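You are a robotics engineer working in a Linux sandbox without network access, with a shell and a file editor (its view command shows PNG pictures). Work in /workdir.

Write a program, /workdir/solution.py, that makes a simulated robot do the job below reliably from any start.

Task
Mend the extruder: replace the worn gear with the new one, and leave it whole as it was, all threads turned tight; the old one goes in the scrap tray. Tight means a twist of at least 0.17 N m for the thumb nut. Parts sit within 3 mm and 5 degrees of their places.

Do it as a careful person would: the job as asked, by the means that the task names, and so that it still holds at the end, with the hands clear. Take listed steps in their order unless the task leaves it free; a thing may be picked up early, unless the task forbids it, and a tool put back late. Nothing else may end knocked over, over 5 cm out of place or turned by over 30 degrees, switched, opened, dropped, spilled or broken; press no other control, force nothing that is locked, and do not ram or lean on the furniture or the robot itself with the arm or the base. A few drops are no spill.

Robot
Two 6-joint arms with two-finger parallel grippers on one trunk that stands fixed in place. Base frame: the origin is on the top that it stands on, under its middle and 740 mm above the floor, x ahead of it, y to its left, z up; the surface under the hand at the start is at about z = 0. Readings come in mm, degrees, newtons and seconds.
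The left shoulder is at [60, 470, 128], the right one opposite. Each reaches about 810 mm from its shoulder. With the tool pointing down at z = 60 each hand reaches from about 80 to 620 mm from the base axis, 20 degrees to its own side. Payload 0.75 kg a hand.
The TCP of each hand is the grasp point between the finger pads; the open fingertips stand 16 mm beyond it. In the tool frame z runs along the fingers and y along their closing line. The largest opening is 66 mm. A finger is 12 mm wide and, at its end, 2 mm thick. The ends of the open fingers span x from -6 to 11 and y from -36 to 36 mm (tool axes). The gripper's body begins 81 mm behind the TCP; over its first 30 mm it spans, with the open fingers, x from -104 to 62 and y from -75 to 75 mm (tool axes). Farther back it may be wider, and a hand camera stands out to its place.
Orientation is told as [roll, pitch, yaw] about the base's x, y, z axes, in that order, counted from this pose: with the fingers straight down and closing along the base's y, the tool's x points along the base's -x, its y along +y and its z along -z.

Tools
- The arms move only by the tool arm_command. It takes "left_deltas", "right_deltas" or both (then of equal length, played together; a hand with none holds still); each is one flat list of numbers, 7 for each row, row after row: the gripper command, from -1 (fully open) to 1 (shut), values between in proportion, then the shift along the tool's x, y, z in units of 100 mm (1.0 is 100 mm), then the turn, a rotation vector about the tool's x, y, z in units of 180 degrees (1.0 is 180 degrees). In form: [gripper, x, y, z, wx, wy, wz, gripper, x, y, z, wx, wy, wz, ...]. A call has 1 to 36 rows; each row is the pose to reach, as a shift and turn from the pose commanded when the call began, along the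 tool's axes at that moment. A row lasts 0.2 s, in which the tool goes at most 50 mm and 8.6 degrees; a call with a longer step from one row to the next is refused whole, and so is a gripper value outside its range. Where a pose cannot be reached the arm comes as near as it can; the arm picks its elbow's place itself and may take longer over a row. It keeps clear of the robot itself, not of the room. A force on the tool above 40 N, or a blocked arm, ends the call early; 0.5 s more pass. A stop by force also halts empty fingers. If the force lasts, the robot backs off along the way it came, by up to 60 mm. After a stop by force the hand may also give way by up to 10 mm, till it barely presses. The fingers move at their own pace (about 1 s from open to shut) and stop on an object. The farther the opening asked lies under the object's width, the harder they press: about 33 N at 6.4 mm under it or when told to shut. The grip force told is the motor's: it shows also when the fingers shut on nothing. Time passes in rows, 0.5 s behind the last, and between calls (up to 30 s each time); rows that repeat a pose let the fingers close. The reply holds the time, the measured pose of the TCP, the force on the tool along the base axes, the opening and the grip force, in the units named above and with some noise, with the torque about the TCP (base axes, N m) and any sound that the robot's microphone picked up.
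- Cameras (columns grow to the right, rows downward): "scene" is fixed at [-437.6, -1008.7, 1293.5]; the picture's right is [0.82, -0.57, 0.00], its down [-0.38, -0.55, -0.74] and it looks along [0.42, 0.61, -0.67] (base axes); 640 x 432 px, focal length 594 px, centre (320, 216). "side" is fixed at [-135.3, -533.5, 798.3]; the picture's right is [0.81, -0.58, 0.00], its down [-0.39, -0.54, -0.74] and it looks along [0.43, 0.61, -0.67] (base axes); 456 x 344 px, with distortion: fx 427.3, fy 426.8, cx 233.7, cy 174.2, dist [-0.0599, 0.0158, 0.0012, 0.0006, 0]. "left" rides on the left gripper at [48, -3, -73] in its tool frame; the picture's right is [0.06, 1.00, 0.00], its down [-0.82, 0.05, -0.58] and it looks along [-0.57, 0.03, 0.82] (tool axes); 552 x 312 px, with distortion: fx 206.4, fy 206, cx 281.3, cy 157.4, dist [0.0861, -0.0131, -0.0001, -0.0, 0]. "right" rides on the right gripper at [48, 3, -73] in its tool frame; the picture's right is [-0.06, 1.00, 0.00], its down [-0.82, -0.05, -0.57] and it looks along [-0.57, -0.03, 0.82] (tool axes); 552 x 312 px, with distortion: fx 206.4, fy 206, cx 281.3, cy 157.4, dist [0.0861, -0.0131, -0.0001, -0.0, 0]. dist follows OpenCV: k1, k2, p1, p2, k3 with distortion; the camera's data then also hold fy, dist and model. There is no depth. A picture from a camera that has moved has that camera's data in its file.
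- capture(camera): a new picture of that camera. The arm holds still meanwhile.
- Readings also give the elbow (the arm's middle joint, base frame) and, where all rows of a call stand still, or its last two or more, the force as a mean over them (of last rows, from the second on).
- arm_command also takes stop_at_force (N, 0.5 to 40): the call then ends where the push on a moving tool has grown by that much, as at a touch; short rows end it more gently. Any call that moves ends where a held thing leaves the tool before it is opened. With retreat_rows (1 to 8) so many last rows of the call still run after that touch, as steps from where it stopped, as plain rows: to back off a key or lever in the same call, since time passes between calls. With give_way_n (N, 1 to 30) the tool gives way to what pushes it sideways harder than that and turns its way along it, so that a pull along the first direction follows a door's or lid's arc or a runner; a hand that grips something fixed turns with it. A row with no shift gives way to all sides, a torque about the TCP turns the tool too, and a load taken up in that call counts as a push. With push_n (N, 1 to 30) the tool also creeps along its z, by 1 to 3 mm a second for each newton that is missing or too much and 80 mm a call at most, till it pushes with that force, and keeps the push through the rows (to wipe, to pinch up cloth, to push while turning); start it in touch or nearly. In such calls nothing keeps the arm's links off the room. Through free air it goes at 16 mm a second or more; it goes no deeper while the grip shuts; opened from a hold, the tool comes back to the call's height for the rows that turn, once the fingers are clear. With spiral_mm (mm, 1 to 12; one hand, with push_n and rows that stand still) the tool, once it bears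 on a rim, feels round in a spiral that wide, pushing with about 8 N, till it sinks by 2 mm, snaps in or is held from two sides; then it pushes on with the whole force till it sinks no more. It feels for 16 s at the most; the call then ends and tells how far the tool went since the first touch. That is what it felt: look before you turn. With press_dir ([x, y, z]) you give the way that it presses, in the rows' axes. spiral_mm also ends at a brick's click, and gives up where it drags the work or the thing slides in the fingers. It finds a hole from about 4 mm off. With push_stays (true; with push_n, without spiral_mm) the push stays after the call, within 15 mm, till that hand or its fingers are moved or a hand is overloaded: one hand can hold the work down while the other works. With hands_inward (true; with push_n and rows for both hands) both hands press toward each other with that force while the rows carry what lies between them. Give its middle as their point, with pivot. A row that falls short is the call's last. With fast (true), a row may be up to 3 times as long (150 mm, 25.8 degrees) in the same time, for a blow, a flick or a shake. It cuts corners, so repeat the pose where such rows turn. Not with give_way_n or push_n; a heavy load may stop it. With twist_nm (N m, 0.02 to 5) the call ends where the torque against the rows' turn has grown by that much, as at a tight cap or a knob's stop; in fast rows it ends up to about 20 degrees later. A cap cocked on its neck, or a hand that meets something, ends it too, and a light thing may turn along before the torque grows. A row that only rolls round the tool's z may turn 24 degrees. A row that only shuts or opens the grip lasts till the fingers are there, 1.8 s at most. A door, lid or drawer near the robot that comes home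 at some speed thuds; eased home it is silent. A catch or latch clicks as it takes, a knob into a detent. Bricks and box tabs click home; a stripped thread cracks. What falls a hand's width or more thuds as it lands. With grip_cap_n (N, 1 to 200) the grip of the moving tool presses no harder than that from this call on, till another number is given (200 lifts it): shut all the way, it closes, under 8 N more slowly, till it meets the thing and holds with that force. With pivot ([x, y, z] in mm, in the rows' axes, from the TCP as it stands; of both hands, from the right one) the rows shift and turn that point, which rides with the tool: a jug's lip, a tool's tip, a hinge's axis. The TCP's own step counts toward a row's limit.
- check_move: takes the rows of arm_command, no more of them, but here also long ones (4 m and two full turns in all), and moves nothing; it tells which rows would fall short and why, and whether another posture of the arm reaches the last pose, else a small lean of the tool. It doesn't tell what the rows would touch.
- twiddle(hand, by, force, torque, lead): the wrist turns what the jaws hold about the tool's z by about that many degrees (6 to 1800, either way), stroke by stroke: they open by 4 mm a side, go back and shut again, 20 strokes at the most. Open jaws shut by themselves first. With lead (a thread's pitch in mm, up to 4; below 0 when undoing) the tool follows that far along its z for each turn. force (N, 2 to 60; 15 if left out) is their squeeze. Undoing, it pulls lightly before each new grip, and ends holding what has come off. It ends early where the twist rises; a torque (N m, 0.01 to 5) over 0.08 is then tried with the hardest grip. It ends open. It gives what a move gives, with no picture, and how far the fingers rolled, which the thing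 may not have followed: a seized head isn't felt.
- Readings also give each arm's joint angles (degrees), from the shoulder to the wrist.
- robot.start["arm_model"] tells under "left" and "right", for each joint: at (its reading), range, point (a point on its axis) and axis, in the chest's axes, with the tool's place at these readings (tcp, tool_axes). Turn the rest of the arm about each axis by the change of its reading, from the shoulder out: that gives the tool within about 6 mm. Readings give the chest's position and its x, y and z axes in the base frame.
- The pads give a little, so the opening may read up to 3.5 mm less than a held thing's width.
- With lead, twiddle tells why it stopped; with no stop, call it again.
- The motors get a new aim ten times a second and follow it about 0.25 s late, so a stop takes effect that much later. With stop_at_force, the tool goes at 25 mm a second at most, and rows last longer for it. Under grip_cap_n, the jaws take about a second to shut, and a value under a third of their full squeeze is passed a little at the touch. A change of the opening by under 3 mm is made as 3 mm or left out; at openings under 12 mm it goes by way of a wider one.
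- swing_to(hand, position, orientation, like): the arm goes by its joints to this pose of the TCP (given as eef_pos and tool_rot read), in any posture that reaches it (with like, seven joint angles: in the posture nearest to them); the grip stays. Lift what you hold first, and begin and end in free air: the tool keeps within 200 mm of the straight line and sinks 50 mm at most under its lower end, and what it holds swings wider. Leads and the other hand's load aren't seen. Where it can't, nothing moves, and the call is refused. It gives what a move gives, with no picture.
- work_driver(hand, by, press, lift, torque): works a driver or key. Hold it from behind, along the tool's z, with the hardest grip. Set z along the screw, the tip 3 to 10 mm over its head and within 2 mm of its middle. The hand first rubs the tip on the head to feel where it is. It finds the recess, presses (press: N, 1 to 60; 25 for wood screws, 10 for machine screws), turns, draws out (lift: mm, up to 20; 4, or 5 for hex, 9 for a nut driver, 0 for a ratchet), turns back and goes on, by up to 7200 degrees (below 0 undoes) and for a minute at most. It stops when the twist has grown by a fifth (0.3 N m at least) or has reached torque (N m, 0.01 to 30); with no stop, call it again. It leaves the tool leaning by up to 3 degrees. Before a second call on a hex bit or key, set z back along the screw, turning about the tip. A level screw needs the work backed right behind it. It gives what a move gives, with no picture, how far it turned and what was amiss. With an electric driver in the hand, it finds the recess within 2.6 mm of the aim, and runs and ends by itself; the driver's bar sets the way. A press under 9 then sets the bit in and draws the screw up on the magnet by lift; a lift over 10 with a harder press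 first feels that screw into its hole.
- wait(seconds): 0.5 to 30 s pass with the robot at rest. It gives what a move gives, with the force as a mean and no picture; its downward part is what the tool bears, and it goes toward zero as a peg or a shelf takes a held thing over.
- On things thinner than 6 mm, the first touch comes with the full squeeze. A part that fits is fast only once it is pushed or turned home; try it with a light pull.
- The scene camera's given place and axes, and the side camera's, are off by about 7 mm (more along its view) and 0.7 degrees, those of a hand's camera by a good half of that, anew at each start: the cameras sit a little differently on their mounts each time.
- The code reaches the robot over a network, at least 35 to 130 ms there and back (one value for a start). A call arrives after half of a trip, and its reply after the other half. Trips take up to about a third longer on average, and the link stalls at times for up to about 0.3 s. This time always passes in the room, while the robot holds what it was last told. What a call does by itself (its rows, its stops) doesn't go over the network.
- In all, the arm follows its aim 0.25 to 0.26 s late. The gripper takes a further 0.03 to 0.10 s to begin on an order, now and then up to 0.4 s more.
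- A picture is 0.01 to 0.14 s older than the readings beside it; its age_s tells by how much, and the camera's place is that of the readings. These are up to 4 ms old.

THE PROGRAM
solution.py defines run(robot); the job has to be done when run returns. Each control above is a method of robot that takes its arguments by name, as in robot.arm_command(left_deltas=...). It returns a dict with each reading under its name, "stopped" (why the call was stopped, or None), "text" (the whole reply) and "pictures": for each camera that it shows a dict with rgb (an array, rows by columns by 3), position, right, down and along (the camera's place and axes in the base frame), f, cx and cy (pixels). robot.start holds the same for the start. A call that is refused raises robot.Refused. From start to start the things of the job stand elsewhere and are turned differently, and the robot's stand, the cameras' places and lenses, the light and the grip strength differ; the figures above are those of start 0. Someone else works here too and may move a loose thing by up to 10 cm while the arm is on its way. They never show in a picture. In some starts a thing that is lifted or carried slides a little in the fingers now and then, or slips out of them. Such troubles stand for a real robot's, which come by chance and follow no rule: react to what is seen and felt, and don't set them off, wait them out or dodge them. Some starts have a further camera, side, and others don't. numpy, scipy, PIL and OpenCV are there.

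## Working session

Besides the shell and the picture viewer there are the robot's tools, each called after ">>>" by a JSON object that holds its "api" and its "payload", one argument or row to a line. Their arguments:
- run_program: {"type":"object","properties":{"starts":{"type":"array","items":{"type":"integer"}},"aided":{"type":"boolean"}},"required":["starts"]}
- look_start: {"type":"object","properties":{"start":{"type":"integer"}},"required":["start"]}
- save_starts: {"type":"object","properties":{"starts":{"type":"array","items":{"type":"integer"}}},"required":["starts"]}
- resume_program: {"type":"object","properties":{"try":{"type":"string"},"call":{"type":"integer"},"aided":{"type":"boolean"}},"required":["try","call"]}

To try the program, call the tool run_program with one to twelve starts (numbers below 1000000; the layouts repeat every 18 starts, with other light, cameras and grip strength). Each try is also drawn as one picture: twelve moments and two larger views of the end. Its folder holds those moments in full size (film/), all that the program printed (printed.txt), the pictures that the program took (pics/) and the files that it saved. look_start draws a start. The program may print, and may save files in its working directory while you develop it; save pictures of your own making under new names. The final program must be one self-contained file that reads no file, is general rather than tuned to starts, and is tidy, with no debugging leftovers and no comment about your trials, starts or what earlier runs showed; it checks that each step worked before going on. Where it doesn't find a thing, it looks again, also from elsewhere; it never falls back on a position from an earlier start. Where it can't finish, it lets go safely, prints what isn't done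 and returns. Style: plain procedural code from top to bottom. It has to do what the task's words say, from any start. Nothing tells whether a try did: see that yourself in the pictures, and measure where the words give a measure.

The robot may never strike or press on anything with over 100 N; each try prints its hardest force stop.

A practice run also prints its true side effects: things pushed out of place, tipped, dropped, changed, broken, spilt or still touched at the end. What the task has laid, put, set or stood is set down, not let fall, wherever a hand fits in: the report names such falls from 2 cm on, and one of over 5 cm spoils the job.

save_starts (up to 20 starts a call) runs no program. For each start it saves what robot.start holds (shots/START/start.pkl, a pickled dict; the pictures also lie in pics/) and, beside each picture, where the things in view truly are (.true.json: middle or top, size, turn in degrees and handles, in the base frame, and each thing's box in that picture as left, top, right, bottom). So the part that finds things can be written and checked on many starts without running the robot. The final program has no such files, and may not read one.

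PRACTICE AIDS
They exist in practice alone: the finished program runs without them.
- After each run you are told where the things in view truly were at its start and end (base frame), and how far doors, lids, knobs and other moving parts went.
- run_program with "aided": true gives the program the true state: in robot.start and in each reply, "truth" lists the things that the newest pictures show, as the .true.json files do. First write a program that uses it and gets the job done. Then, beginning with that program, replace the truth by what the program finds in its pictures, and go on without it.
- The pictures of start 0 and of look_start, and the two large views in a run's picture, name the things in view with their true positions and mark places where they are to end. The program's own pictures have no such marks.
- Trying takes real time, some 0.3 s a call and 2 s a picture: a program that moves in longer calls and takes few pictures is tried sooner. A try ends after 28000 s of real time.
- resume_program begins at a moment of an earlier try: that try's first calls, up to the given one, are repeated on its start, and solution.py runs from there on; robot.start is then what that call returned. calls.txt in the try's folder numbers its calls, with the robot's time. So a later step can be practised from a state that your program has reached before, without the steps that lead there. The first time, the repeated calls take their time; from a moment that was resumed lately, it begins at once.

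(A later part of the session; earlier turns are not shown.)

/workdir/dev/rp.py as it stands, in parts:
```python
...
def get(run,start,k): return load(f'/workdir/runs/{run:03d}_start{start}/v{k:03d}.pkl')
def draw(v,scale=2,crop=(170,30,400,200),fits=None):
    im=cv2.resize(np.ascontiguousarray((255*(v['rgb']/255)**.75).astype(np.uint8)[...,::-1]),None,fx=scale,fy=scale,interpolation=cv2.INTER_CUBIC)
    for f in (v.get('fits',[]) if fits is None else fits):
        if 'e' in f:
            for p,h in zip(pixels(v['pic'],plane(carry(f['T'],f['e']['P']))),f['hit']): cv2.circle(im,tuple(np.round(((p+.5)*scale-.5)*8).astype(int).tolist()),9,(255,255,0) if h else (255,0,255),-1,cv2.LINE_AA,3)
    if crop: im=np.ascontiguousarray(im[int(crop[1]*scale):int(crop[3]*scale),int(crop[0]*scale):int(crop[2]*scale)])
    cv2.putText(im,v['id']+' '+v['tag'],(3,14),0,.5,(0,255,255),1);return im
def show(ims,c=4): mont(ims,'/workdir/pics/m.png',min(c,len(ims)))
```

```bash
cd /workdir; cat dev/arm.py; cat dev/hooks.py
```

```text
# ---------------------------------------------------------------- the arms

TIP = 16.3
STIFF = np.array([1e9, 4.0, 4.0, 1e9, 2.5, 1e9])  # N m for each degree, of the joints whose give matters
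PLAY = np.array([0.15, 0.35, 0.28, 0.1, 0.14, 0.1])  # degrees that friction takes

    """A step didn't work and may be tried anew."""

def width(hand):
    return S.now[hand + "_width"]

def held_by(hand):
    return next((name for name, thing in S.thing.items() if thing.state == hand), None)

def command(hand, rows, end, **options):
    """One call of the arm. It notices a part that has left the fingers, and a stop that wasn't asked for."""
    reply = S.robot.arm_command(**{hand + "_deltas": rows}, **options)
    S.now.update(reply)
    read_joints()
    arm, reply["short"] = S.arm[hand], "out of reach" in reply["text"]
    if reply["stopped"] or reply["short"]:
        arm.aim = read_tool(S.now, hand)
    else:
        arm.aim = chain(arm.model, S.chest, arm.q + lag(hand))[0] if "push_n" in options else end
    trace(hand, options, reply)
    name = held_by(hand)
    if name and width(hand) < S.thing[name].across - 4:
        lose(name)
        raise Again(f"the {name} slipped out of the fingers")
    if reply["stopped"] and not options:
        S.thing["extruder"].seen_by.clear()
        raise Again(f"the {hand} hand was stopped on its way")
    return reply

def part_way(A, g, t):
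    return frame(spin(g[3:] * t) @ A[:3, :3], A[:3, 3] + g[:3] * t)

def rows_for(hand, poses):
    steps = inv(S.arm[hand].aim) @ np.array(poses)
    return [float(v) for D in steps for v in (S.arm[hand].grip, *(D[:3, 3] / 100), *(turn_of(D) / 180))]

def play(hand, poses, **options):
    """Run rows through poses given as the arm reads them."""
    path = []
    for A, B in zip([S.arm[hand].aim, *poses], poses):
        g = gap(A, B)
        n = int(max(np.linalg.norm(g[:3]) / 45, np.linalg.norm(g[3:]) / 8.4)) + 1
        path += [part_way(A, g, k / n) for k in range(1, n + 1)]
    for k in range(0, len(path), 36):
        reply = command(hand, rows_for(hand, path[k:k + 36]), path[k:k + 36][-1], **options)
        if reply["stopped"] or reply["short"]:
            break
    return reply

def joints_for(hand, T):
    """The joint readings at which the tool truly stands at T."""
    arm = S.arm[hand]
    return solve(arm.model, S.chest + S.x[arm.slots[6:9]], T, arm.q + bias(hand)) - bias(hand)

def reachable(hand, T):
    """Whether the arm gets there within its joints' ranges, with a bent wrist and well clear of the robot's body."""
    arm, q = S.arm[hand], joints_for(hand, T)
    there = chain(arm.model, S.chest + S.x[arm.slots[6:9]], q + bias(hand))[0]
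    q, (low, high) = (q + 180) % 360 - 180, np.array(arm.model["range"])[JOINTS].T
    if np.abs(gap(there, T)).max() > 0.5 or (q < low + 4).any() or (q > high - 4).any() or q[4] < 20:
        return False
    way = [raised(chain(arm.model, S.chest, arm.q + k * (q - arm.q))[0], 40) for k in (0.25, 0.5, 0.75, 1)]
    way += [flat(x, y, -48) @ way[3] for x, y in ((4, 0), (0, 4), (-4, 0), (0, -4))]
    rows = np.reshape(rows_for(hand, way), (-1, 7))
    for before, turn in zip(rows[:, 4:], rows[1:, 4:]):
        turn -= 2 * unit(turn) * (np.linalg.norm(turn - before) > 1)
    text = S.robot.check_move(**{hand + "_deltas": rows.ravel().tolist()})["text"]
    if text != "every row is in reach": log('   check', hand, T[:3, 3], text[:150])
    return "would meet" not in text

def aim_for(hand, T):
    return chain(S.arm[hand].model, S.chest, joints_for(hand, T))[0]

def move(hand, T, mm):
    """Go straight to a true pose nearby, by so many mm a row."""
    aim = S.arm[hand].aim
    g = gap(aim, aim_for(hand, T))
    n = int(np.linalg.norm(g[:3]) / mm) + 1
    return play(hand, [part_way(aim, g, min(k, n) / n) for k in range(1, n + 2)])

def shift(hand, up, mm=5.0, **options):
    """Raise or lower the aim."""
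    aim, n = S.arm[hand].aim, int(abs(up) / mm) + 1
    return play(hand, [raised(aim, up * min(k, n) / n) for k in range(1, n + 2)], **options)

def rise(hand, z, mm=10.0):
    """Go straight up till the tool is truly that high."""
    for _ in range(3):
        if tool(hand)[2, 3] < z - 1:
            shift(hand, z + 4 - tool(hand)[2, 3], mm)

def roll(hand, by, up=0.0, step=22.0, **options):
    """Turn about the tool's axis; above zero is the way that tightens."""
    arm, n = S.arm[hand], int(abs(by) / step) + 1
    rows = [float(v) for t in np.arange(1, n + 1) / n for v in (arm.grip, 0, 0, -up * t / 100, 0, 0, by * t / 180)]
    return command(hand, rows, arm.aim @ flat(0, 0, -up, by), **options)

def lag(hand):
    """How far each motor's aim lies ahead of its joint, from the torque that it tells."""
    J = chain(S.arm[hand].model, S.chest, S.arm[hand].q)[1]
    F = np.array(S.now[hand + "_wrist_force"])
    M = np.array(S.now[hand + "_moment"]) + np.cross([0, 0, 0.2], F)
    return -(np.degrees(J[:3]).T @ F / 1000 + J[3:].T @ M) / STIFF

def coax(hand, T):
    """One step toward T, with each joint's aim led by what its friction takes."""
    arm, g = S.arm[hand], gap(tool(hand), T)
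    g[:3] *= min(1, 10 / (np.linalg.norm(g[:3]) + 1e-9))
    weight = np.array([1, 1, 0.6, 0.8, 0.8, 1.0])
    A = chain(arm.model, S.chest, arm.q + bias(hand))[1] * weight[:, None]
    want = np.linalg.solve(A.T @ A + np.diag([0.3, 1.5, 1.0, 0.1, 0.1, 0.01]), A.T @ (weight * g))
    ahead = np.where(STIFF < 10, PLAY * np.clip(want / 0.08, -1, 1) - lag(hand), 0)
    aimed = solve(arm.model, S.chest, arm.aim, arm.q)
    return play(hand, [chain(arm.model, S.chest, aimed + want + 0.7 * ahead)[0]] * 3)

def ease(hand):
    """Take the strain off the motors, so that the tool neither pushes nor creeps."""
    arm = S.arm[hand]
    play(hand, [chain(arm.model, S.chest, solve(arm.model, S.chest, arm.aim, arm.q) - lag(hand))[0]] * 2)

def settle(hand, T, across=0.5, along=1.0, tries=10):
    """Work the joints through their friction till the tool stands at T."""
    for _ in range(tries):
        g = gap(tool(hand), T)
        there = np.hypot(*g[:2]) < across and abs(g[2]) < along and np.abs(g[3:]).max() < 0.8
        if there or np.linalg.norm(S.now[hand + "_wrist_force"]) > 28:
            break
        coax(hand, T)

def open_to(hand, mm):
    arm = S.arm[hand]
    arm.grip = float(np.clip(1 - mm / 33.0, -1, 1))
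    play(hand, [arm.aim])

def press(hand, newtons, **options):
    play(hand, [S.arm[hand].aim] * 8, push_n=newtons, **options)
    ease(hand)

def upright(x, y, tip_z, yaw):
    """The tool pointing down with its fingertips there."""
    return flat(x, y, tip_z + TIP, yaw) @ frame(DOWN)

def tips(hand):
    return carry(tool(hand), [0, 0, TIP])

def heading(T):
    """The yaw of a tool that points down."""
    return yaw_of(T @ frame(DOWN))
import pickle as _pk, base64 as _b64, zlib as _zl
_n = [0]; _log = []; _truth = {}
np.set_printoptions(suppress=True, linewidth=220, precision=1)
def log(*a):
    if not _log: _log.append(open('log.txt', 'w'))
    print(*a, file=_log[0], flush=True)
def trace(hand, kw, r):
    t = tips(hand)
    if S.thing['extruder'].state == 'loose': t = carry(inv(pose('extruder')), t)
    extra = [l for l in r['text'].split('\n') if not l.startswith(('left_', 'right_', 'time', 'chest', 'left joints', 'right joints'))]
    log(f"{r['time']:.1f} {hand[0]}", t, 'F', np.array(r[hand + '_wrist_force']), 'Mz', r[hand + '_moment'][2], 'q6 %.0f' % S.arm[hand].q[5], 'w', r[hand + '_width'], kw or '', r['stopped'] or '', extra or '')
def _state():
    return {k: v for k, v in vars(S).items() if k not in ('robot', 'now')}, {k: v for k, v in S.now.items() if k not in ('pictures', 'arm_model')}
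def note(view, name, fit, ok, prior):
    if 'k' not in view:
        _n[0] += 1; view['k'] = _n[0]; view['fits'] = []; view['state'] = _pk.dumps(_state())
    d = change(prior, fit['T'], middle(name)) if name in S.thing else np.zeros(6)
    log(f"  v{view['k']} {name} {'ok' if ok else 'NO'} good {fit['good']:.2f} n {fit['count']} sur {fit.get('surprise', 0):.1f} d", d)
    view['fits'].append({k: (v if k != 'e' else dict(P=v['P'])) for k, v in fit.items() if k in ('T', 'e', 'hit', 'good', 'count')})
    h = view['hand']
    _pk.dump(dict(tag=name, hand=h, pic=view['pic'], mount=S.arm[h].mount if h in S.arm else None, width=width(h) if h in S.arm else 0, fits=view['fits'], state=view['state']), open(f"v{view['k']:03d}.pkl", 'wb'))
def snap(hand, tag='snap'):
    v = look(hand); note(v, tag, dict(T=np.eye(4), good=0, count=0), True, np.eye(4)); return v
def checkpoint(label):
    log('==', label, S.now['time']); _pk.dump(_state(), open(f'state_{label}.pkl', 'wb'))
def restore(robot, blob):
    a, now = _pk.loads(_zl.decompress(_b64.b64decode(blob))); vars(S).update(a); S.robot = robot; S.now = dict(now); S.now.update(robot.start); read_joints()
def truth(hand='scene'):
    r = S.robot.capture(camera=hand)
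    out = {t['name'] + ('2' if t['name'] == 'thumb nut' and sum(u['name'] == 'thumb nut' for u in r['truth'][:i]) else ''): t for i, t in enumerate(r.get('truth', [])) if 'centre' in t}
    log('   truth', [(n, t['centre'], t['yaw'], t['tilt']) for n, t in out.items() if 'leaflet' not in n and 'tray' not in n])
    return out
```

```bash
cd /workdir; cat dev/parts.py; cat dev/lying.py
```

```text
# ---------------------------------------------------------------- the things
# The extruder's frame: origin on the table under its middle, x along the base plate. A part's frame has the same
# axes when the part is fitted, and its origin at the bottom of the part where the fingers take it.

STUD_A, STUD_B, SHAFT, PIN, POST = (-66.0, 0.0), (42.0, 16.0), (-25.0, 0.0), (6.8, 0.0), (42.0, -16.0)
FRAME = [slab(-89.7, 89.7, -51.8, 51.8, 0, 9.4, 0.01, "base"), slab(-79.9, 66.1, -28, 28, 48.7, 54.8, 0.01, "deck"),
         slab(-72, 60, -20, 20, 9.4, 48.7, 0.01, "base", edges=False),
         disc(*SHAFT, 7.25, 57.5, 65.5, "brass", pitch=3.8),
         disc(*SHAFT, 3, 65.5, 101, "steel", edges=False), disc(*STUD_A, 9, 55, 80, "deck", edges=False),
         disc(*STUD_A, 2.5, 80, 97, "steel", edges=False), disc(*STUD_B, 2.5, 79, 97, "steel", edges=False),
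         disc(*STUD_B, 4, 55, 79.1, "steel", edges=False), disc(*POST, 4, 55, 79.1, "steel", edges=False)]
TRAY_FLOOR = 4.0
GEAR = dict(size=20, period=0, home=(*PIN, 57.5), entry=19.5, deep=5, tip=9.5, width=12.5, opening=30, yaws=(0, 180))
NUT = dict(shape=[disc(0, 0, 11.5, 0, 12.9, "brass"), disc(0, 0, 3.2, 13, 13, "hole")], size=11, period=0,
           entry=11, deep=7.5, tip=1.5, width=22.5, opening=36, yaws=(90, 270))

# size: how far its edges spread; period: of its outline in yaw, 0 if round; home: its place in the extruder;
# entry: how high over that it meets its pins; deep: the height at which all of them are in; tip: the height of the
# fingertips on it; width and opening: of the jaws; yaws: those of the tool that leave the fingers room.
KINDS = {
    "extruder": dict(shape=FRAME, size=50, period=360),
    "scrap tray": dict(shape=[slab(-80, 80, -80, 80, 16, 16, 12, "red")], size=12, period=90),
    "spares tray": dict(shape=[slab(-80, 80, -80, 80, 16, 16, 12, "tray")], size=12, period=90),
    "knob": dict(shape=[disc(0, 0, 13.65, 0, 17, "green")], size=13, period=0, home=(*SHAFT, 90.3), entry=10.7,
                 deep=7.5, tip=2, width=26.4, opening=39, yaws=(105, 285)),
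    "nut A": dict(NUT, home=(*STUD_A, 86)),
    "nut B": dict(NUT, home=(*STUD_B, 86)),
    "cover": dict(shape=[slab(-66.05, 68.05, -26, 26, 0, 6, 8.3, "orange", [(18.8, 0, 13.8)])], size=35, period=360,
                  home=(-12, 0, 80), entry=21, deep=13, tip=0.3, width=51, opening=64, yaws=(0, 180)),
    "lever": dict(shape=[slab(-9, 9, -28.8, 47, 0, 11.9, 5.3, "blue"), slab(-21, -6, 15, 27, 9.9, 11.9, 0.01, "blue"),
                         disc(-18.3, 21, 8, 2.9, 9.5, "white")], size=16, period=360, home=(42, -21, 67.1),
                  entry=30, deep=8, tip=1.5, width=17, opening=34, yaws=(90, 270)),
    "worn gear": dict(GEAR, size=10, shape=[disc(0, 0, 22.5, 5, 5, "brown", pitch=9, rough=4),
                                            disc(0, 0, 6.7, 5, 21.7, "brown", edges=False),
                                            disc(0, 0, 2.9, 21.8, 21.8, "black")]),
    "new gear": dict(GEAR, shape=[disc(0, 0, 20.8, 8, 8, "white", pitch=4.5), disc(0, 0, 6.7, 8, 21.7, "brass"),
                                  disc(0, 0, 2.9, 21.8, 21.8, "hole")]),
}

# A part as it may lie after a fall. tones: those that it shows from any side; slabs: its body; mouths: those of its
# holes (x, y, radius, z); holds: where it can be taken (x, y, z, width, yaws of the tool, greatest tilt to be left in).
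ANY = range(0, 360, 15)
GEAR_BODY = dict(slabs=[disc(0, 0, 22, 0, 8, ""), disc(0, 0, 6.7, 8, 21.7, "")], mouths=[(0, 0, 3, 0), (0, 0, 3, 21.7)],
                 holds=[(0, 0, 4, 45, ANY, 115), (0, 0, 16, 12.5, ANY, 20)])
NUT_BODY = dict(tones=("brass", "amber", "orange"), slabs=[disc(0, 0, 11.7, 3, 13, ""), disc(0, 0, 6.75, 0, 3, "")],
                mouths=[(0, 0, 2.9, 0), (0, 0, 2.9, 13)], holds=[(0, 0, 8, 22.5, ANY, 115)])
BODIES = {
    "knob": dict(tones=("green", "olive"), slabs=[disc(0, 0, 13.8, 0, 17.5, "")], mouths=[(0, 0, 2.6, 0)],
                 holds=[(0, 0, 8.7, 26.7, ANY, 115)]),
    "nut A": NUT_BODY,
    "nut B": NUT_BODY,
    "cover": dict(tones=("orange", "amber"), slabs=KINDS["cover"]["shape"],
                  mouths=[(*hole, z) for hole in ((18.8, 0, 13.8), (-54, 0, 3), (54, 16, 3), (-13, 0, 3.5))
                          for z in (0, 6)],
                  holds=[(x, 0, 3, 51, (0, 180), 30) for x in (45, 25, 0, -25, -50)] + [(50, 0, 3, 36, (90, 270), 30)]),
    "lever": dict(tones=("blue",), slabs=[*KINDS["lever"]["shape"][:2], slab(-21, -6, 15, 27, 0, 2, 0.01, "blue")],
                  mouths=[(0, y, 4.3, z) for y in (5, 37) for z in (0, 11.9)],
                  holds=[(0, y, 6, 17, (90, 270), 30) for y in (-17, 0, 38)] + [(-18.3, 21, 6.2, 15.5, (0, 180), 30)]),
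    "worn gear": dict(GEAR_BODY, tones=("brown", "black")),
    "new gear": dict(GEAR_BODY, tones=("white", "steel", "dun", "brass")),
}
# ---------------------------------------------------------------- seeing how a fallen part lies

def rims(s):
    """Points round the bottom and the top of a slab."""
    place, normal = rim_pattern(s, np.clip(s["r"] / 2, 1.5, 4) if s["r"] > 1 else 4)
    xy = s["c"] + place * s["h"] + s["r"] * normal
    return np.array([np.c_[xy, np.full(len(xy), z)] for z in s["z"]])

def bottom(name, T):
    return min(carry(T, rims(s))[..., 2].min() for s in BODIES[name]["slabs"])

def paint(canvas, uv, value):
    cv2.fillConvexPoly(canvas, cv2.convexHull(np.round(16 * uv.reshape(-1, 2)).astype(np.int32)), value, shift=4)

def evidence(view, name):
    """For each pixel, how it speaks for or against the part; nothing where a known thing may hide or mimic it."""
    pic, tones, light, back = view["pic"], BODIES[name]["tones"], view["log"].mean(2), inv(camera(view["hand"]))
    hidden, alike = np.zeros((2, *light.shape), np.uint8)
    known = [(carry(back, np.dstack([GRID, S.leaflet])[widened(S.leaflet, 30 * ("white" in tones)) > 15]), alike)]
    for shape, T in in_view(view, "extruder"):
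        known += [(carry(T, rims(s)), alike if s["tone"] == tones[0] else hidden)
                  for s in shape if s["tone"] in tones or s["z"][1] > 9.5]
    for Q, canvas in known:
        if (Q[..., 2] > 20).any():
            paint(canvas, np.clip(pixels(pic, plane(Q[Q[..., 2] > 20])), -999, 1999), 1)
    open_view = view["free"] * (1 - cv2.dilate(alike, np.ones((9, 9))))
    lines = np.ones((1, 15)), np.ones((15, 1)), np.eye(11), np.eye(11)[::-1]
    pit = np.min([cv2.morphologyEx(cv2.GaussianBlur(light, (0, 0), 1), cv2.MORPH_BLACKHAT, line.astype(np.uint8))
                  for line in lines], 0)
    main, every = (tone_odds(view["log"], view["free"] > 0, *wanted) for wanted in (tones[:1], tones))
    own = np.where(cv2.dilate(hidden, np.ones((7, 7))), main, every) * np.clip(2 - 4 * pit, 0, 1)
    slope = np.hypot(*[cv2.Sobel(light, cv2.CV_32F, k, 1 - k) for k in (0, 1)]) / 8
    edge = cv2.GaussianBlur(np.minimum(slope / 0.12, 1), (0, 0), 1) * open_view
    if name == "worn gear":
        bore = (pit > 0.35) & (open_view * (1 - cv2.dilate(hidden, np.ones((5, 5)))) > 0)
        own *= np.clip(cv2.GaussianBlur(edge ** 2, (0, 0), 8) / 0.06 - 0.5, 0, 1)
        own *= np.clip(2 - cv2.distanceTransform(1 - bore.astype(np.uint8), cv2.DIST_L2, 3) / 30, 0, 1)
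    votes = (own - (1 - own) * (1 - 0.8 * hidden)) * open_view
    edge = (edge - 0.4 * open_view) * (8 if name == "worn gear" else 1.5)
    return dict(pic=pic, back=back, votes=votes.astype(np.float32), edge=edge)

def likeliest_place(sights, name, tried=()):
    """The point, on the table or on what stands there, at which the pictures show a patch of the part's size."""
    within = np.min([np.linalg.norm(GRID - shoulder, axis=2) for shoulder in SHOULDER.values()], 0) < 610
    top = ((widened(heights([name], False), 30) + 25) * within * (S.leaflet < 20))[::2, ::2]
    P = np.vstack([np.c_[GRID[::2, ::2][top > z], np.full((top > z).sum(), z)] for z in range(8, 110, 6)])
    total = -0.0007 * np.linalg.norm(P - [*pose(name)[:2, 3], 0], axis=1)
    total -= sum(np.linalg.norm(P[:, :2] - place[:2], axis=1) < 25 for place in tried)
    radius = np.ptp(rims(BODIES[name]["slabs"][0])[0], axis=0)[:2].min() / 2
    for sight in sights:
        Q = carry(sight["back"], P)
        u, v = np.round(pixels(sight["pic"], plane(Q)).T).astype(int)
        shown = (Q[:, 2] > 30) & (u >= 0) & (v >= 0) & (u < sight["votes"].shape[1]) & (v < sight["votes"].shape[0])
        soft = np.array([cv2.GaussianBlur(np.maximum(sight["votes"], 0), (0, 0), 2.0 ** k) for k in range(7)])
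        k = np.clip(np.round(np.log2(0.45 * radius * sight["pic"]["f"] / Q[shown, 2])), 0, 4).astype(int)
        total[shown] += (soft[k, v[shown], u[shown]] - 0.8 * soft[k + 2, v[shown], u[shown]]) / len(sights)
    return total.max(), P[total.argmax()]

def agreement(sights, slabs, mouths, T):
    """The votes inside the part's outline, plus some for edges along its rims; and the area of that outline."""
    total = area = 0.0
    for sight in sights:
        A = sight["back"] @ T
        end = int(-A[:3, 2] @ A[:3, 3] > slabs[0][:, 0, 2].mean())
        shown = [P for P in mouths if (P[0, 2] > 0) == end]
        uv = [np.clip(pixels(sight["pic"], plane(carry(A, P))), -99, 699) for P in slabs + shown]
        every = np.vstack([p.reshape(-1, 2) for p in uv])
        corner, size = np.floor(every.min(0)), np.ptp(every, axis=0).astype(int) + 2
        canvas = np.zeros(2 * size[::-1], np.uint8)
        for k, p in enumerate(uv):
            paint(canvas, 2 * (p - corner) + 0.5, 255 * (k < len(slabs)))
        mask = cv2.resize(canvas, size, interpolation=cv2.INTER_AREA) / 255
        votes = mask * cv2.getRectSubPix(sight["votes"], size, corner + (size - 1) / 2)
        total, area = total + votes.sum(), area + 0.3 * mask.sum() + 0.7 * np.abs(votes).sum()
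        facing = [p[end] for p, P in zip(uv, slabs) if (P[end, 0, 2] - slabs[0][end, 0, 2]) * (end - 0.5) >= 0]
        for p in facing + uv[len(slabs):]:
            total += np.linalg.norm(p - np.roll(p, 1, 0), axis=1) @ sample(sight["edge"], p[None])[0]
    return total, area

def climb(sights, name, T, steps, level=False):
    """Move a pose by ever smaller steps, anyhow or only level, while it agrees better: score, share, pose."""
    slabs = [rims(s) for s in BODIES[name]["slabs"]]
    mouths = [rims(disc(x, y, r, z, z, ""))[0] for x, y, r, z in BODIES[name]["mouths"]]
    centre, size = slabs[0].mean((0, 1)), np.ptp(slabs[0], axis=(0, 1))
    moves = np.diag(np.r_[1, 1, 1, 115 / size[1], 115 / size[0], 115 / size.max()])
    moves = np.c_[T[:2, :3], np.zeros((2, 3))] if level else moves
    best, area = agreement(sights, slabs, mouths, T)
    for step in steps:
        before = -np.inf
        while best > before:
            before = best
            for way in np.r_[moves, -moves]:
                U = nudge(T, way * step, centre)
                score, covered = agreement(sights, slabs, mouths, U)
                if score > best:
                    best, area, T = score, covered, U
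    return best, best / (area + 1), T

def how_it_lies(sights, name, place):
    """How well a part fits that lies anyhow near that place, up to about 1, and its pose."""
    centre, round_part = rims(BODIES[name]["slabs"][0]).mean((0, 1)), not S.thing[name].period
    ways = [spin([0, 0, yaw]) @ spin([0, tilt, 0]) for tilt in range(0, 181, 45 if round_part else 90)
            for yaw in range(0, 360, 45) if tilt % 180 or not round_part or not yaw]
    for steps in ((8, 4), (4, 2)):
        fits = sorted((climb(sights, name, frame(R, place - R @ centre), steps) for R in ways), key=lambda fit: -fit[0])
        place = carry(fits[0][2], centre)
    fits = sorted((climb(sights, name, T, (1, 0.5, 0.25)) for _, _, T in fits[:10]), key=lambda fit: -fit[0])
    log('   fits', [(int(a), int(np.degrees(np.arccos(T[2, 2] * .99999)))) for a, b, T in fits])
    return fits[0][1:]
```

```bash
cd /workdir/dev; cat rp.py; cat blob.py; cat x15.py; cat x14.py; cat build.sh; cat summ.sh; cat final.py
```

```text
import sys,glob,pickle;sys.path.insert(0,'/workdir/dev')
from mont import mont
for _f in ('vis','kin','parts','find','world','arm','job','lying'): exec(open(f'/workdir/dev/{_f}.py').read())
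np.set_printoptions(suppress=True,linewidth=200,precision=2)
def note(view,name,fit,ok,prior): view.setdefault('fits',[]).append(dict(fit,name=name,ok=ok,d=change(prior,fit['T'],middle(name))))
def log(*a): print(*a)
def files(run,start='*'): return sorted(glob.glob(f'/workdir/runs/{run:03d}_start{start}/v*.pkl'))
def load(f):
    d=pickle.load(open(f,'rb'));a,now=pickle.loads(d['state']);vars(S).update(a);S.now=now
    for n,k in KINDS.items(): vars(S.thing[n]).update(k)
    h=d['hand'];v=dict(make_view(d['pic'],d['mount'],d['width']),hand=h,tag=d['tag'],id=f.split('/')[-2].replace('_start',':').lstrip('0')+':'+str(int(f[-7:-4])),old=d['fits'])
    return v
def get(run,start,k): return load(f'/workdir/runs/{run:03d}_start{start}/v{k:03d}.pkl')
def draw(v,scale=2,crop=(170,30,400,200),fits=None):
    im=cv2.resize(np.ascontiguousarray((255*(v['rgb']/255)**.75).astype(np.uint8)[...,::-1]),None,fx=scale,fy=scale,interpolation=cv2.INTER_CUBIC)
    for f in (v.get('fits',[]) if fits is None else fits):
        if 'e' in f:
            for p,h in zip(pixels(v['pic'],plane(carry(f['T'],f['e']['P']))),f['hit']): cv2.circle(im,tuple(np.round(((p+.5)*scale-.5)*8).astype(int).tolist()),9,(255,255,0) if h else (255,0,255),-1,cv2.LINE_AA,3)
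    if crop: im=np.ascontiguousarray(im[int(crop[1]*scale):int(crop[3]*scale),int(crop[0]*scale):int(crop[2]*scale)])
    cv2.putText(im,v['id']+' '+v['tag'],(3,14),0,.5,(0,255,255),1);return im
def show(ims,c=4): mont(ims,'/workdir/pics/m.png',min(c,len(ims)))
import sys,glob,zlib,base64,pickle
d=glob.glob(f'/workdir/runs/{int(sys.argv[1]):03d}_start{sys.argv[2]}')[0];b=open(f'{d}/state_{sys.argv[3]}.pkl','rb').read()
t=pickle.loads(b)[1]['time'];rows=[l.split() for l in open(d+'/calls.txt')]
k=[int(r[0]) for r in rows if r[0].isdigit() and abs(float(r[1])-t)<0.051 and r[3]!='capture']
open('/workdir/dev/blob_.py','w').write(f'BLOB={base64.b64encode(zlib.compress(b))!r}\nLABEL={sys.argv[3]!r}\n');print(d.split('/')[-1],'call',k)
def run(robot):
    begin(robot)
    for hand in SIDE: rise(hand,235,25)
    for hand in SIDE: rest(hand)
    for w0 in (158,-150,0):
        T=upright(200,150,190,0); T=T@flat(0,0,0,wrist('left',T)-w0); travel('left',T)
        for xy in ((40,96),(200,250),(300,50)):
            for w in (-118,60,150):
                G=upright(*xy,1.5,0); G=G@flat(0,0,0,wrist('left',G)-w)
                log('from',int(S.arm['left'].q[5]),xy,w,reachable('left',G))
def nut_yaw(name):
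    r = S.robot.capture(camera='scene')
    ts = [t for t in r['truth'] if t['name'] == 'thumb nut']; ex = [t for t in r['truth'] if t['name'] == 'extruder'][0]
    t = min(ts, key=lambda t: np.linalg.norm(np.array(t['centre'][:2]) - home(name)[:2, 3]))
    return (t['yaw'] - ex['yaw'])
def sweep(h, name, by, n):
    felt = []
    for k in range(n):
        r = roll(h, by); felt.append((S.robot.wait(seconds=1)[h + '_moment'][2], nut_yaw(name)))
    log('@@', name, by, ' '.join('%d@%d' % (round(100 * v), (y + 180) % 360 - 180) for v, y in felt))
def run(robot):
    restore(robot, BLOB)
    for name in ('nut A', 'nut B'):
        attempt(put_on, name)
    for name in ('nut A', 'nut B'):
        h = hand_for(home(name))
        reach_for(h, name)
        for k in range(3):
            grip_nut(h, name, 30 - 15 * k); log('@@', nut_yaw(name), S.now[h + '_grip_force'])
            sweep(h, name, 2, 10)
        open_to(h, 36); rise(h, 150)
#!/bin/bash
cd /workdir; cat dev/vis.py dev/kin.py dev/parts.py dev/find.py dev/world.py dev/lying.py dev/arm.py dev/hooks.py "$@" > solution.py; python3 -m py_compile solution.py
#!/bin/bash
for d in /workdir/runs/$1_start*; do echo "${d##*/}: $(grep -E '!!|felt|stalled' $d/log.txt | sed -e 's/^ *//; s/felt //; s/0\./\./g; s/, / /g; s/the //g' | tr '\n' ';' | cut -c1-${2:-600})"; done
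import re,ast
src='\n\n'.join(open(f'/workdir/dev/{f}.py').read().strip('\n') for f in ('vis','kin','parts','find','world','lying','arm','job'))+'\n'
src=src.replace('evidence(snap(hand), name)','evidence(look(hand), name)').replace(', e=e, hit=hit)',')')
out=[l for l in src.split('\n') if not re.match(r'\s*(if text != .*: )?(log|note|trace|checkpoint|snap)\(',l)]
src='\n'.join(out)
src=re.sub(r'\n\n+(?=(def |class |# -----))',r'\n\n\n',src)
src=re.sub(r'(# -----[^\n]*\n(?:#[^\n]*\n)*)\n+',r'\1\n',src)
lines=src.split('\n');res=[];infn=False
for l in lines:
    if l and not l[0].isspace() and not l.startswith((')','}')):
        if infn and res[-1]=='' and res[-2]!='': res.append('')
        infn=l.startswith(('def ','class '))
    res.append(l)
src='\n'.join(res)
assert not re.search(r'(?<![\w."])(log|note|trace|checkpoint|snap|truth)\(',src)
tree=ast.parse(src)
names=[n.id for n in ast.walk(tree) if isinstance(n,ast.Name) and isinstance(n.ctx,ast.Load)]
defs=[n.name for n in tree.body if isinstance(n,(ast.FunctionDef,ast.ClassDef))]+[t.id for n in tree.body if isinstance(n,ast.Assign) for T in n.targets for t in ast.walk(T) if isinstance(t,ast.Name)]
print('unused',[d for d in defs if d not in names and d!='run'],'dups',[d for d in set(defs) if defs.count(d)>1])
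import builtins
for fn in tree.body:
    if isinstance(fn,ast.FunctionDef):
        st={n.id for n in ast.walk(fn) if isinstance(n,ast.Name) and isinstance(n.ctx,ast.Store)}|{a.arg for n in ast.walk(fn) if isinstance(n,ast.arguments) for a in n.args+n.kwonlyargs+[x for x in (n.vararg,n.kwarg) if x]}|{n.name for n in ast.walk(fn) if isinstance(n,(ast.FunctionDef,ast.ExceptHandler)) and n is not fn and n.name}
        ld={n.id for n in ast.walk(fn) if isinstance(n,ast.Name) and isinstance(n.ctx,ast.Load)}
        if st-ld-{'_'}: print(fn.name,'unused',st-ld-{'_'})
        un=ld-st-set(defs)-set(dir(builtins))-{'np','cv2','Rot','gaussian_filter1d','SimpleNamespace'}
        if un: print(fn.name,'UNDEFINED',un)
print('long',[(k+1,len(l)) for k,l in enumerate(src.split('\n')) if len(l)>120])
open('/workdir/solution.py','w').write(src);print(len(src.split('\n')),'lines')
```

```bash
cd /workdir/dev; cat world.py
```

```text
# ---------------------------------------------------------------- what is known
# One Kalman filter holds the errors of each arm's readings (joint offsets, a shift of its base, a turn of its
# camera) and the place and yaw of each thing that stands on the table.

S = SimpleNamespace()
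SIDE = {"left": 1, "right": -1}
ARM_DOUBT = [0.9, 0.4, 0.4, 2.6, 2.2, 2.6, 4.5, 2.0, 1.0, 0.3, 0.3, 0.3]

def begin(robot):
    start = robot.start
    S.robot, S.now, S.chest, S.arm, S.thing = robot, dict(start), np.array(start["chest position"]), {}, {}
    for k, hand in enumerate(SIDE):
        pic, aim = start["pictures"][hand], read_tool(start, hand)
        mount = fit_mount(pic, start[hand + "_width"], inv(aim) @ camera_frame(pic))
        S.arm[hand] = SimpleNamespace(model=start["arm_model"][hand], mount=mount, aim=aim, grip=-1.0, q=None,
                                      slots=np.arange(12) + 12 * k)
    for k, (name, kind) in enumerate(KINDS.items()):
        state = "fitted" if "home" in kind and name != "new gear" else "unseen"
        S.thing[name] = SimpleNamespace(**kind, state=state, floor=0.0, play=np.eye(4), seen_by=set(), makeshift=0,
                                        slots=np.arange(3) + 24 + 3 * k)
    S.leaflet = np.zeros(GRID.shape[:2], np.float32)
    S.x = np.zeros(24 + 3 * len(KINDS))
    S.P = np.diag(np.r_[ARM_DOUBT, ARM_DOUBT, np.ones(3 * len(KINDS))] ** 2)
    read_joints()

def read_joints():
    for hand, arm in S.arm.items():
        q = solve(arm.model, S.chest, read_tool(S.now, hand), np.array(S.now[hand + "_joint angles"])[JOINTS])
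        if arm.q is not None:
            moved = np.minimum(np.abs(q - arm.q), 30)
            loosen(arm.slots[:9], np.sqrt(np.r_[moved * [1, 1, 1, 4, 4, 2] * 1e-4, [0.001 * moved[:3].sum()] * 3]))
        arm.q = q

def loosen(slots, by):
    S.P[slots, slots] += np.square(by)

def bias(hand):
    return S.x[S.arm[hand].slots[:6]]

def tool(hand, x=None):
    """Where the tool truly is, as far as the looks tell."""
    arm = S.arm[hand]
    error = (S.x if x is None else x)[arm.slots]
    return chain(arm.model, S.chest + error[6:9], arm.q + error[:6])[0]

def camera(hand, x=None):
    arm = S.arm[hand]
    return tool(hand, x) @ frame(spin((S.x if x is None else x)[arm.slots[9:]])) @ arm.mount

def pose(name, x=None):
    thing = S.thing[name]
    if thing.state in ("fitted", "perched"):
        return home(name, x) @ thing.play
    if thing.state in SIDE:
        return tool(thing.state, x) @ thing.hold
    if thing.state == "askew":
        return pose("extruder", x) @ thing.lie
    a, b, yaw = (S.x if x is None else x)[thing.slots]
    return flat(a, b, thing.floor, yaw)

def home(name, x=None):
    return pose("extruder", x) @ flat(*S.thing[name].home)

def yaw_of(T):
    return np.degrees(np.arctan2(T[1, 0], T[0, 0]))

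def lay(name, T, mm, degrees, floor=0.0):
    """Take a thing to lie about there, whatever was known of it."""
    thing = S.thing[name]
    thing.state, thing.floor, thing.seen_by = "loose", floor, set()
    S.x[thing.slots] = *T[:2, 3], yaw_of(T)
    S.P[thing.slots], S.P[:, thing.slots] = 0, 0
    loosen(thing.slots, [mm, mm, degrees])

def lose(name):
    lay(name, pose(name), 30, 30)
    S.thing[name].state = "lost"

def leave_askew(name):
    S.thing[name].state, S.thing[name].lie = "askew", inv(pose("extruder")) @ pose(name)

def shape_of(name):
    """A thing's slabs; the extruder's include those of its fitted parts."""
    if name != "extruder":
        return S.thing[name].shape
    shape = list(FRAME)
    for part in S.thing.values():
        if part.state == "fitted":
            x, y, z = part.home + part.play[:3, 3]
            shape += [dict(s, c=s["c"] + [x, y], z=(s["z"][0] + z, s["z"][1] + z),
                           holes=[(a + x, b + y, r) for a, b, r in s["holes"]],
                           edges=s["edges"] and s["tone"] not in ("brown", "hole", "black")) for s in part.shape]
    return shape

def in_view(view, name):
    """The bodies as the camera should see them, the named one first. Of other trays only the floors count."""
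    back = inv(camera(view["hand"]))
    bodies = [(shape_of(name), back @ pose(name))]
    for n, thing in S.thing.items():
        if n != name and thing.state not in ("fitted", "unseen", "lost", "askew"):
            floor = [dict(thing.shape[0], z=(TRAY_FLOOR - 1, TRAY_FLOOR - 1))]
            bodies.append((floor if "tray" in n else shape_of(n), back @ pose(n)))
    return bodies

def look(hand):
    pic = S.robot.capture(camera=hand)["pictures"][hand]
    return dict(make_view(pic, S.arm[hand].mount, S.now[hand + "_width"]), hand=hand)

def middle(name):
    return np.array([0, 0, 70.0 if name == "extruder" else S.thing[name].shape[0]["z"][1]])

def model_doubt(name, T):
    """What a fit of this thing may be off by, however well its edges agree."""
    eye = inv(T)[:3, 3] - middle(name)
    size, C = S.thing[name].size, np.zeros((6, 6))
    C[:3, :3] = 0.12 ** 2 * np.eye(3) + np.outer(eye, eye) * (0.12 / size) ** 2
    C[3:, 3:] = np.diag(np.square([200 / size ** 2, 200 / size ** 2, 4 / size]))
    return C

def slopes(hand, name, x):
    """A thing as the camera should see it, and how that changes with each entry of the filter."""
    seen = lambda y: inv(camera(hand, y)) @ pose(name, y)
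    T, H = seen(x), np.zeros((6, len(x)))
    for k in np.r_[S.arm[hand].slots, S.thing[name].slots]:
        H[:, k] = change(T, seen(x + 0.01 * (np.arange(len(x)) == k)), middle(name)) / 0.01
    return T, H

def merit(fit):
    return fit["good"] * fit["count"]

def best_fit(view, name, prior, doubt, starts):
    """Fit a thing from one start after another, till its edges agree well."""
    (shape, _), *others = in_view(view, name)
    best = None
    for T in starts:
        fit = fit_body(view, [(shape, T)] + others, prior, doubt, middle(name))
        best = fit if best is None or merit(fit) > merit(best) else best
        if best["good"] > 0.8 and best["count"] >= 12:
            break
    best["ok"] = best["good"] > 0.55 and best["count"] >= 12 and best["surprise"] < 7
    note(view, name, best, best["ok"], prior)
    return best

def match(view, name):
    """Fit a thing that stands on the table to a picture, starting from where it should be."""
    centre = middle(name)
    T, H = slopes(view["hand"], name, S.x)
    C = H @ S.P @ H.T + model_doubt(name, T)
    blur = np.sqrt(np.trace(C[:3, :3])) * view["pic"]["f"] / np.linalg.norm(carry(T, centre))
    if blur <= 2:
        return best_fit(view, name, T, C, [T])
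    (shape, _), *others = in_view(view, name)
    turn = min(int(np.sqrt(C[5, 5]) * 0.8), 6) if S.thing[name].period else 0
    tilts = [(0, 0), (3, 0), (-3, 0), (0, 3), (0, -3)] if C[3, 3] + C[4, 4] > 2 and turn else [(0, 0)]
    starts = (seek_body(view, [(shape, nudge(T, np.r_[0, 0, 0, tilt, 0], centre))] + others,
                        int(min(2.5 * blur + 4, 50)), 3 * np.arange(-turn, turn + 1), centre) for tilt in tilts)
    return best_fit(view, name, T, C, starts)

def observe(view, name):
    """Learn from a picture of a thing, which may have been nudged. True if it is there, False if it plainly isn't."""
    fit, x, before = match(view, name), S.x, S.P.copy()
    if fit["good"] < 0.72 or fit["surprise"] > 3.5:
        loosen(S.thing[name].slots, [4, 4, 3])
        nudged = match(view, name)
        if nudged["ok"] and merit(nudged) > merit(fit) * (0.95 if fit["surprise"] > 3.5 else 1.2):
            fit = nudged
        else:
            S.P = before
    if not fit["ok"]:
        return False if fit["edges"] >= 20 and (fit["good"] < 0.35 or fit["surprise"] >= 7) else None
    for _ in range(2):
        T, H = slopes(view["hand"], name, x)
        noise = model_doubt(name, T)
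        K = S.P @ H.T @ np.linalg.inv(H @ S.P @ H.T + noise)
        x = S.x + K @ (change(T, fit["T"], middle(name)) + H @ (x - S.x))
    keep = np.eye(len(x)) - K @ H
    S.x, S.P = x, keep @ S.P @ keep.T + K @ (noise + fit["doubt"]) @ K.T
    S.thing[name].seen_by.add(view["hand"])
    return True

def observe_held(view, name):
    """See how a part lies in the fingers, where it may have slid or swung. Tells whether it was seen."""
    hand, part = view["hand"], S.thing[name]
    if part.makeshift:
        return False
    back = inv(camera(hand)) @ tool(hand)
    A = np.kron(np.eye(2), part.gripped[:3, :3])
    doubt = A.T @ np.diag(np.square([0.8, 0.3, 3.0, 0.4, 2.0, 0.6])) @ A
    starts = [back @ frame(p=[0, 0, slide]) @ part.hold for slide in (0, 4, 8, -4)]
    fit = best_fit(view, name, back @ part.gripped, doubt, starts)
    if fit["ok"]:
        part.hold = inv(back) @ fit["T"]
    log('   hold', part.hold[:3, 3] - part.gripped[:3, 3], turn_of(part.hold @ inv(part.gripped)))
    return fit["ok"]

def gauge(view, name, heights):
    """See how a part sits on its pins, at about one of these heights. Tells whether it was seen there."""
    part, T = S.thing[name], inv(camera(view["hand"])) @ home(name)
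    tilt = 0.5 if "nut" in name else 2.5
    doubt = np.diag(np.square([0.6, 0.6, 2.0 + np.ptp(heights), tilt, tilt, 1.0]))
    part.state = "perched"
    fit = best_fit(view, name, T @ flat(0, 0, np.mean(heights)), doubt, [T @ flat(0, 0, z) for z in heights])
    if fit["ok"]:
        part.play = inv(T) @ fit["T"]
    log('   play', part.play[:3, 3], turn_of(part.play))
    return fit["ok"]

def tray_under(T):
    """The tray in which this place lies, if any."""
    for name in ("scrap tray", "spares tray"):
        if S.thing[name].state == "loose" and np.abs(carry(inv(pose(name)), T[:3, 3])[:2]).max() < 78:
            return name

def guesses(view, cam, name):
    """Poses of a thing that the colours in a picture suggest, with their scores."""
    thing = S.thing[name]
    if name == "extruder":
        cover = S.thing["cover"]
        if cover.state != "fitted":
            return spots(view, cam, FRAME[:1], 0, 360)
        return [(score, T @ inv(flat(*cover.home))) for score, T in spots(view, cam, cover.shape, 80, 360)]
    if "tray" in name:
        return spots(view, cam, thing.shape, 0, thing.period)
    found, others = [], [n for n, t in S.thing.items() if n != name and t.state == "loose" and "tray" not in n]
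    for score, T in spots(view, cam, thing.shape, 0, thing.period, 6):
        if all(np.linalg.norm(gap(T, pose(n))[:2]) > 15 for n in others) and S.leaflet[cell(T[:2, 3])] < 20:
            found.append((score + 0.3, raised(T, TRAY_FLOOR)) if tray_under(T) else (score, T))
    return sorted(found, key=lambda item: -item[0])

def search(view, name):
    """Look for a thing in the whole of a hand's picture."""
    thing = S.thing[name]
    before, best, place = (S.x.copy(), S.P.copy(), thing.state, thing.floor), 0, None
    for score, T in guesses(view, camera(view["hand"]), name)[:6 if thing.period == 360 else 3]:
        if score > 0.2:
            lay(name, T, 8, 5, T[2, 3])
            fit = match(view, name)
            if fit["ok"] and merit(fit) > best and fit["good"] > 0.65:
                best, place = merit(fit), pose(name)
    S.x, S.P, thing.state, thing.floor = before
    if best:
        lay(name, place, 8, 5, place[2, 3])
    return bool(best and observe(view, name))
```

```bash
cd /workdir/dev; cat > t48.py <<'E'
from rp import *
show([draw(get(43,91,k),2,(120,0,460,260)) for k in (98,99,100,111)],2)
E
python3 t48.py
```

```text
(no output)
```

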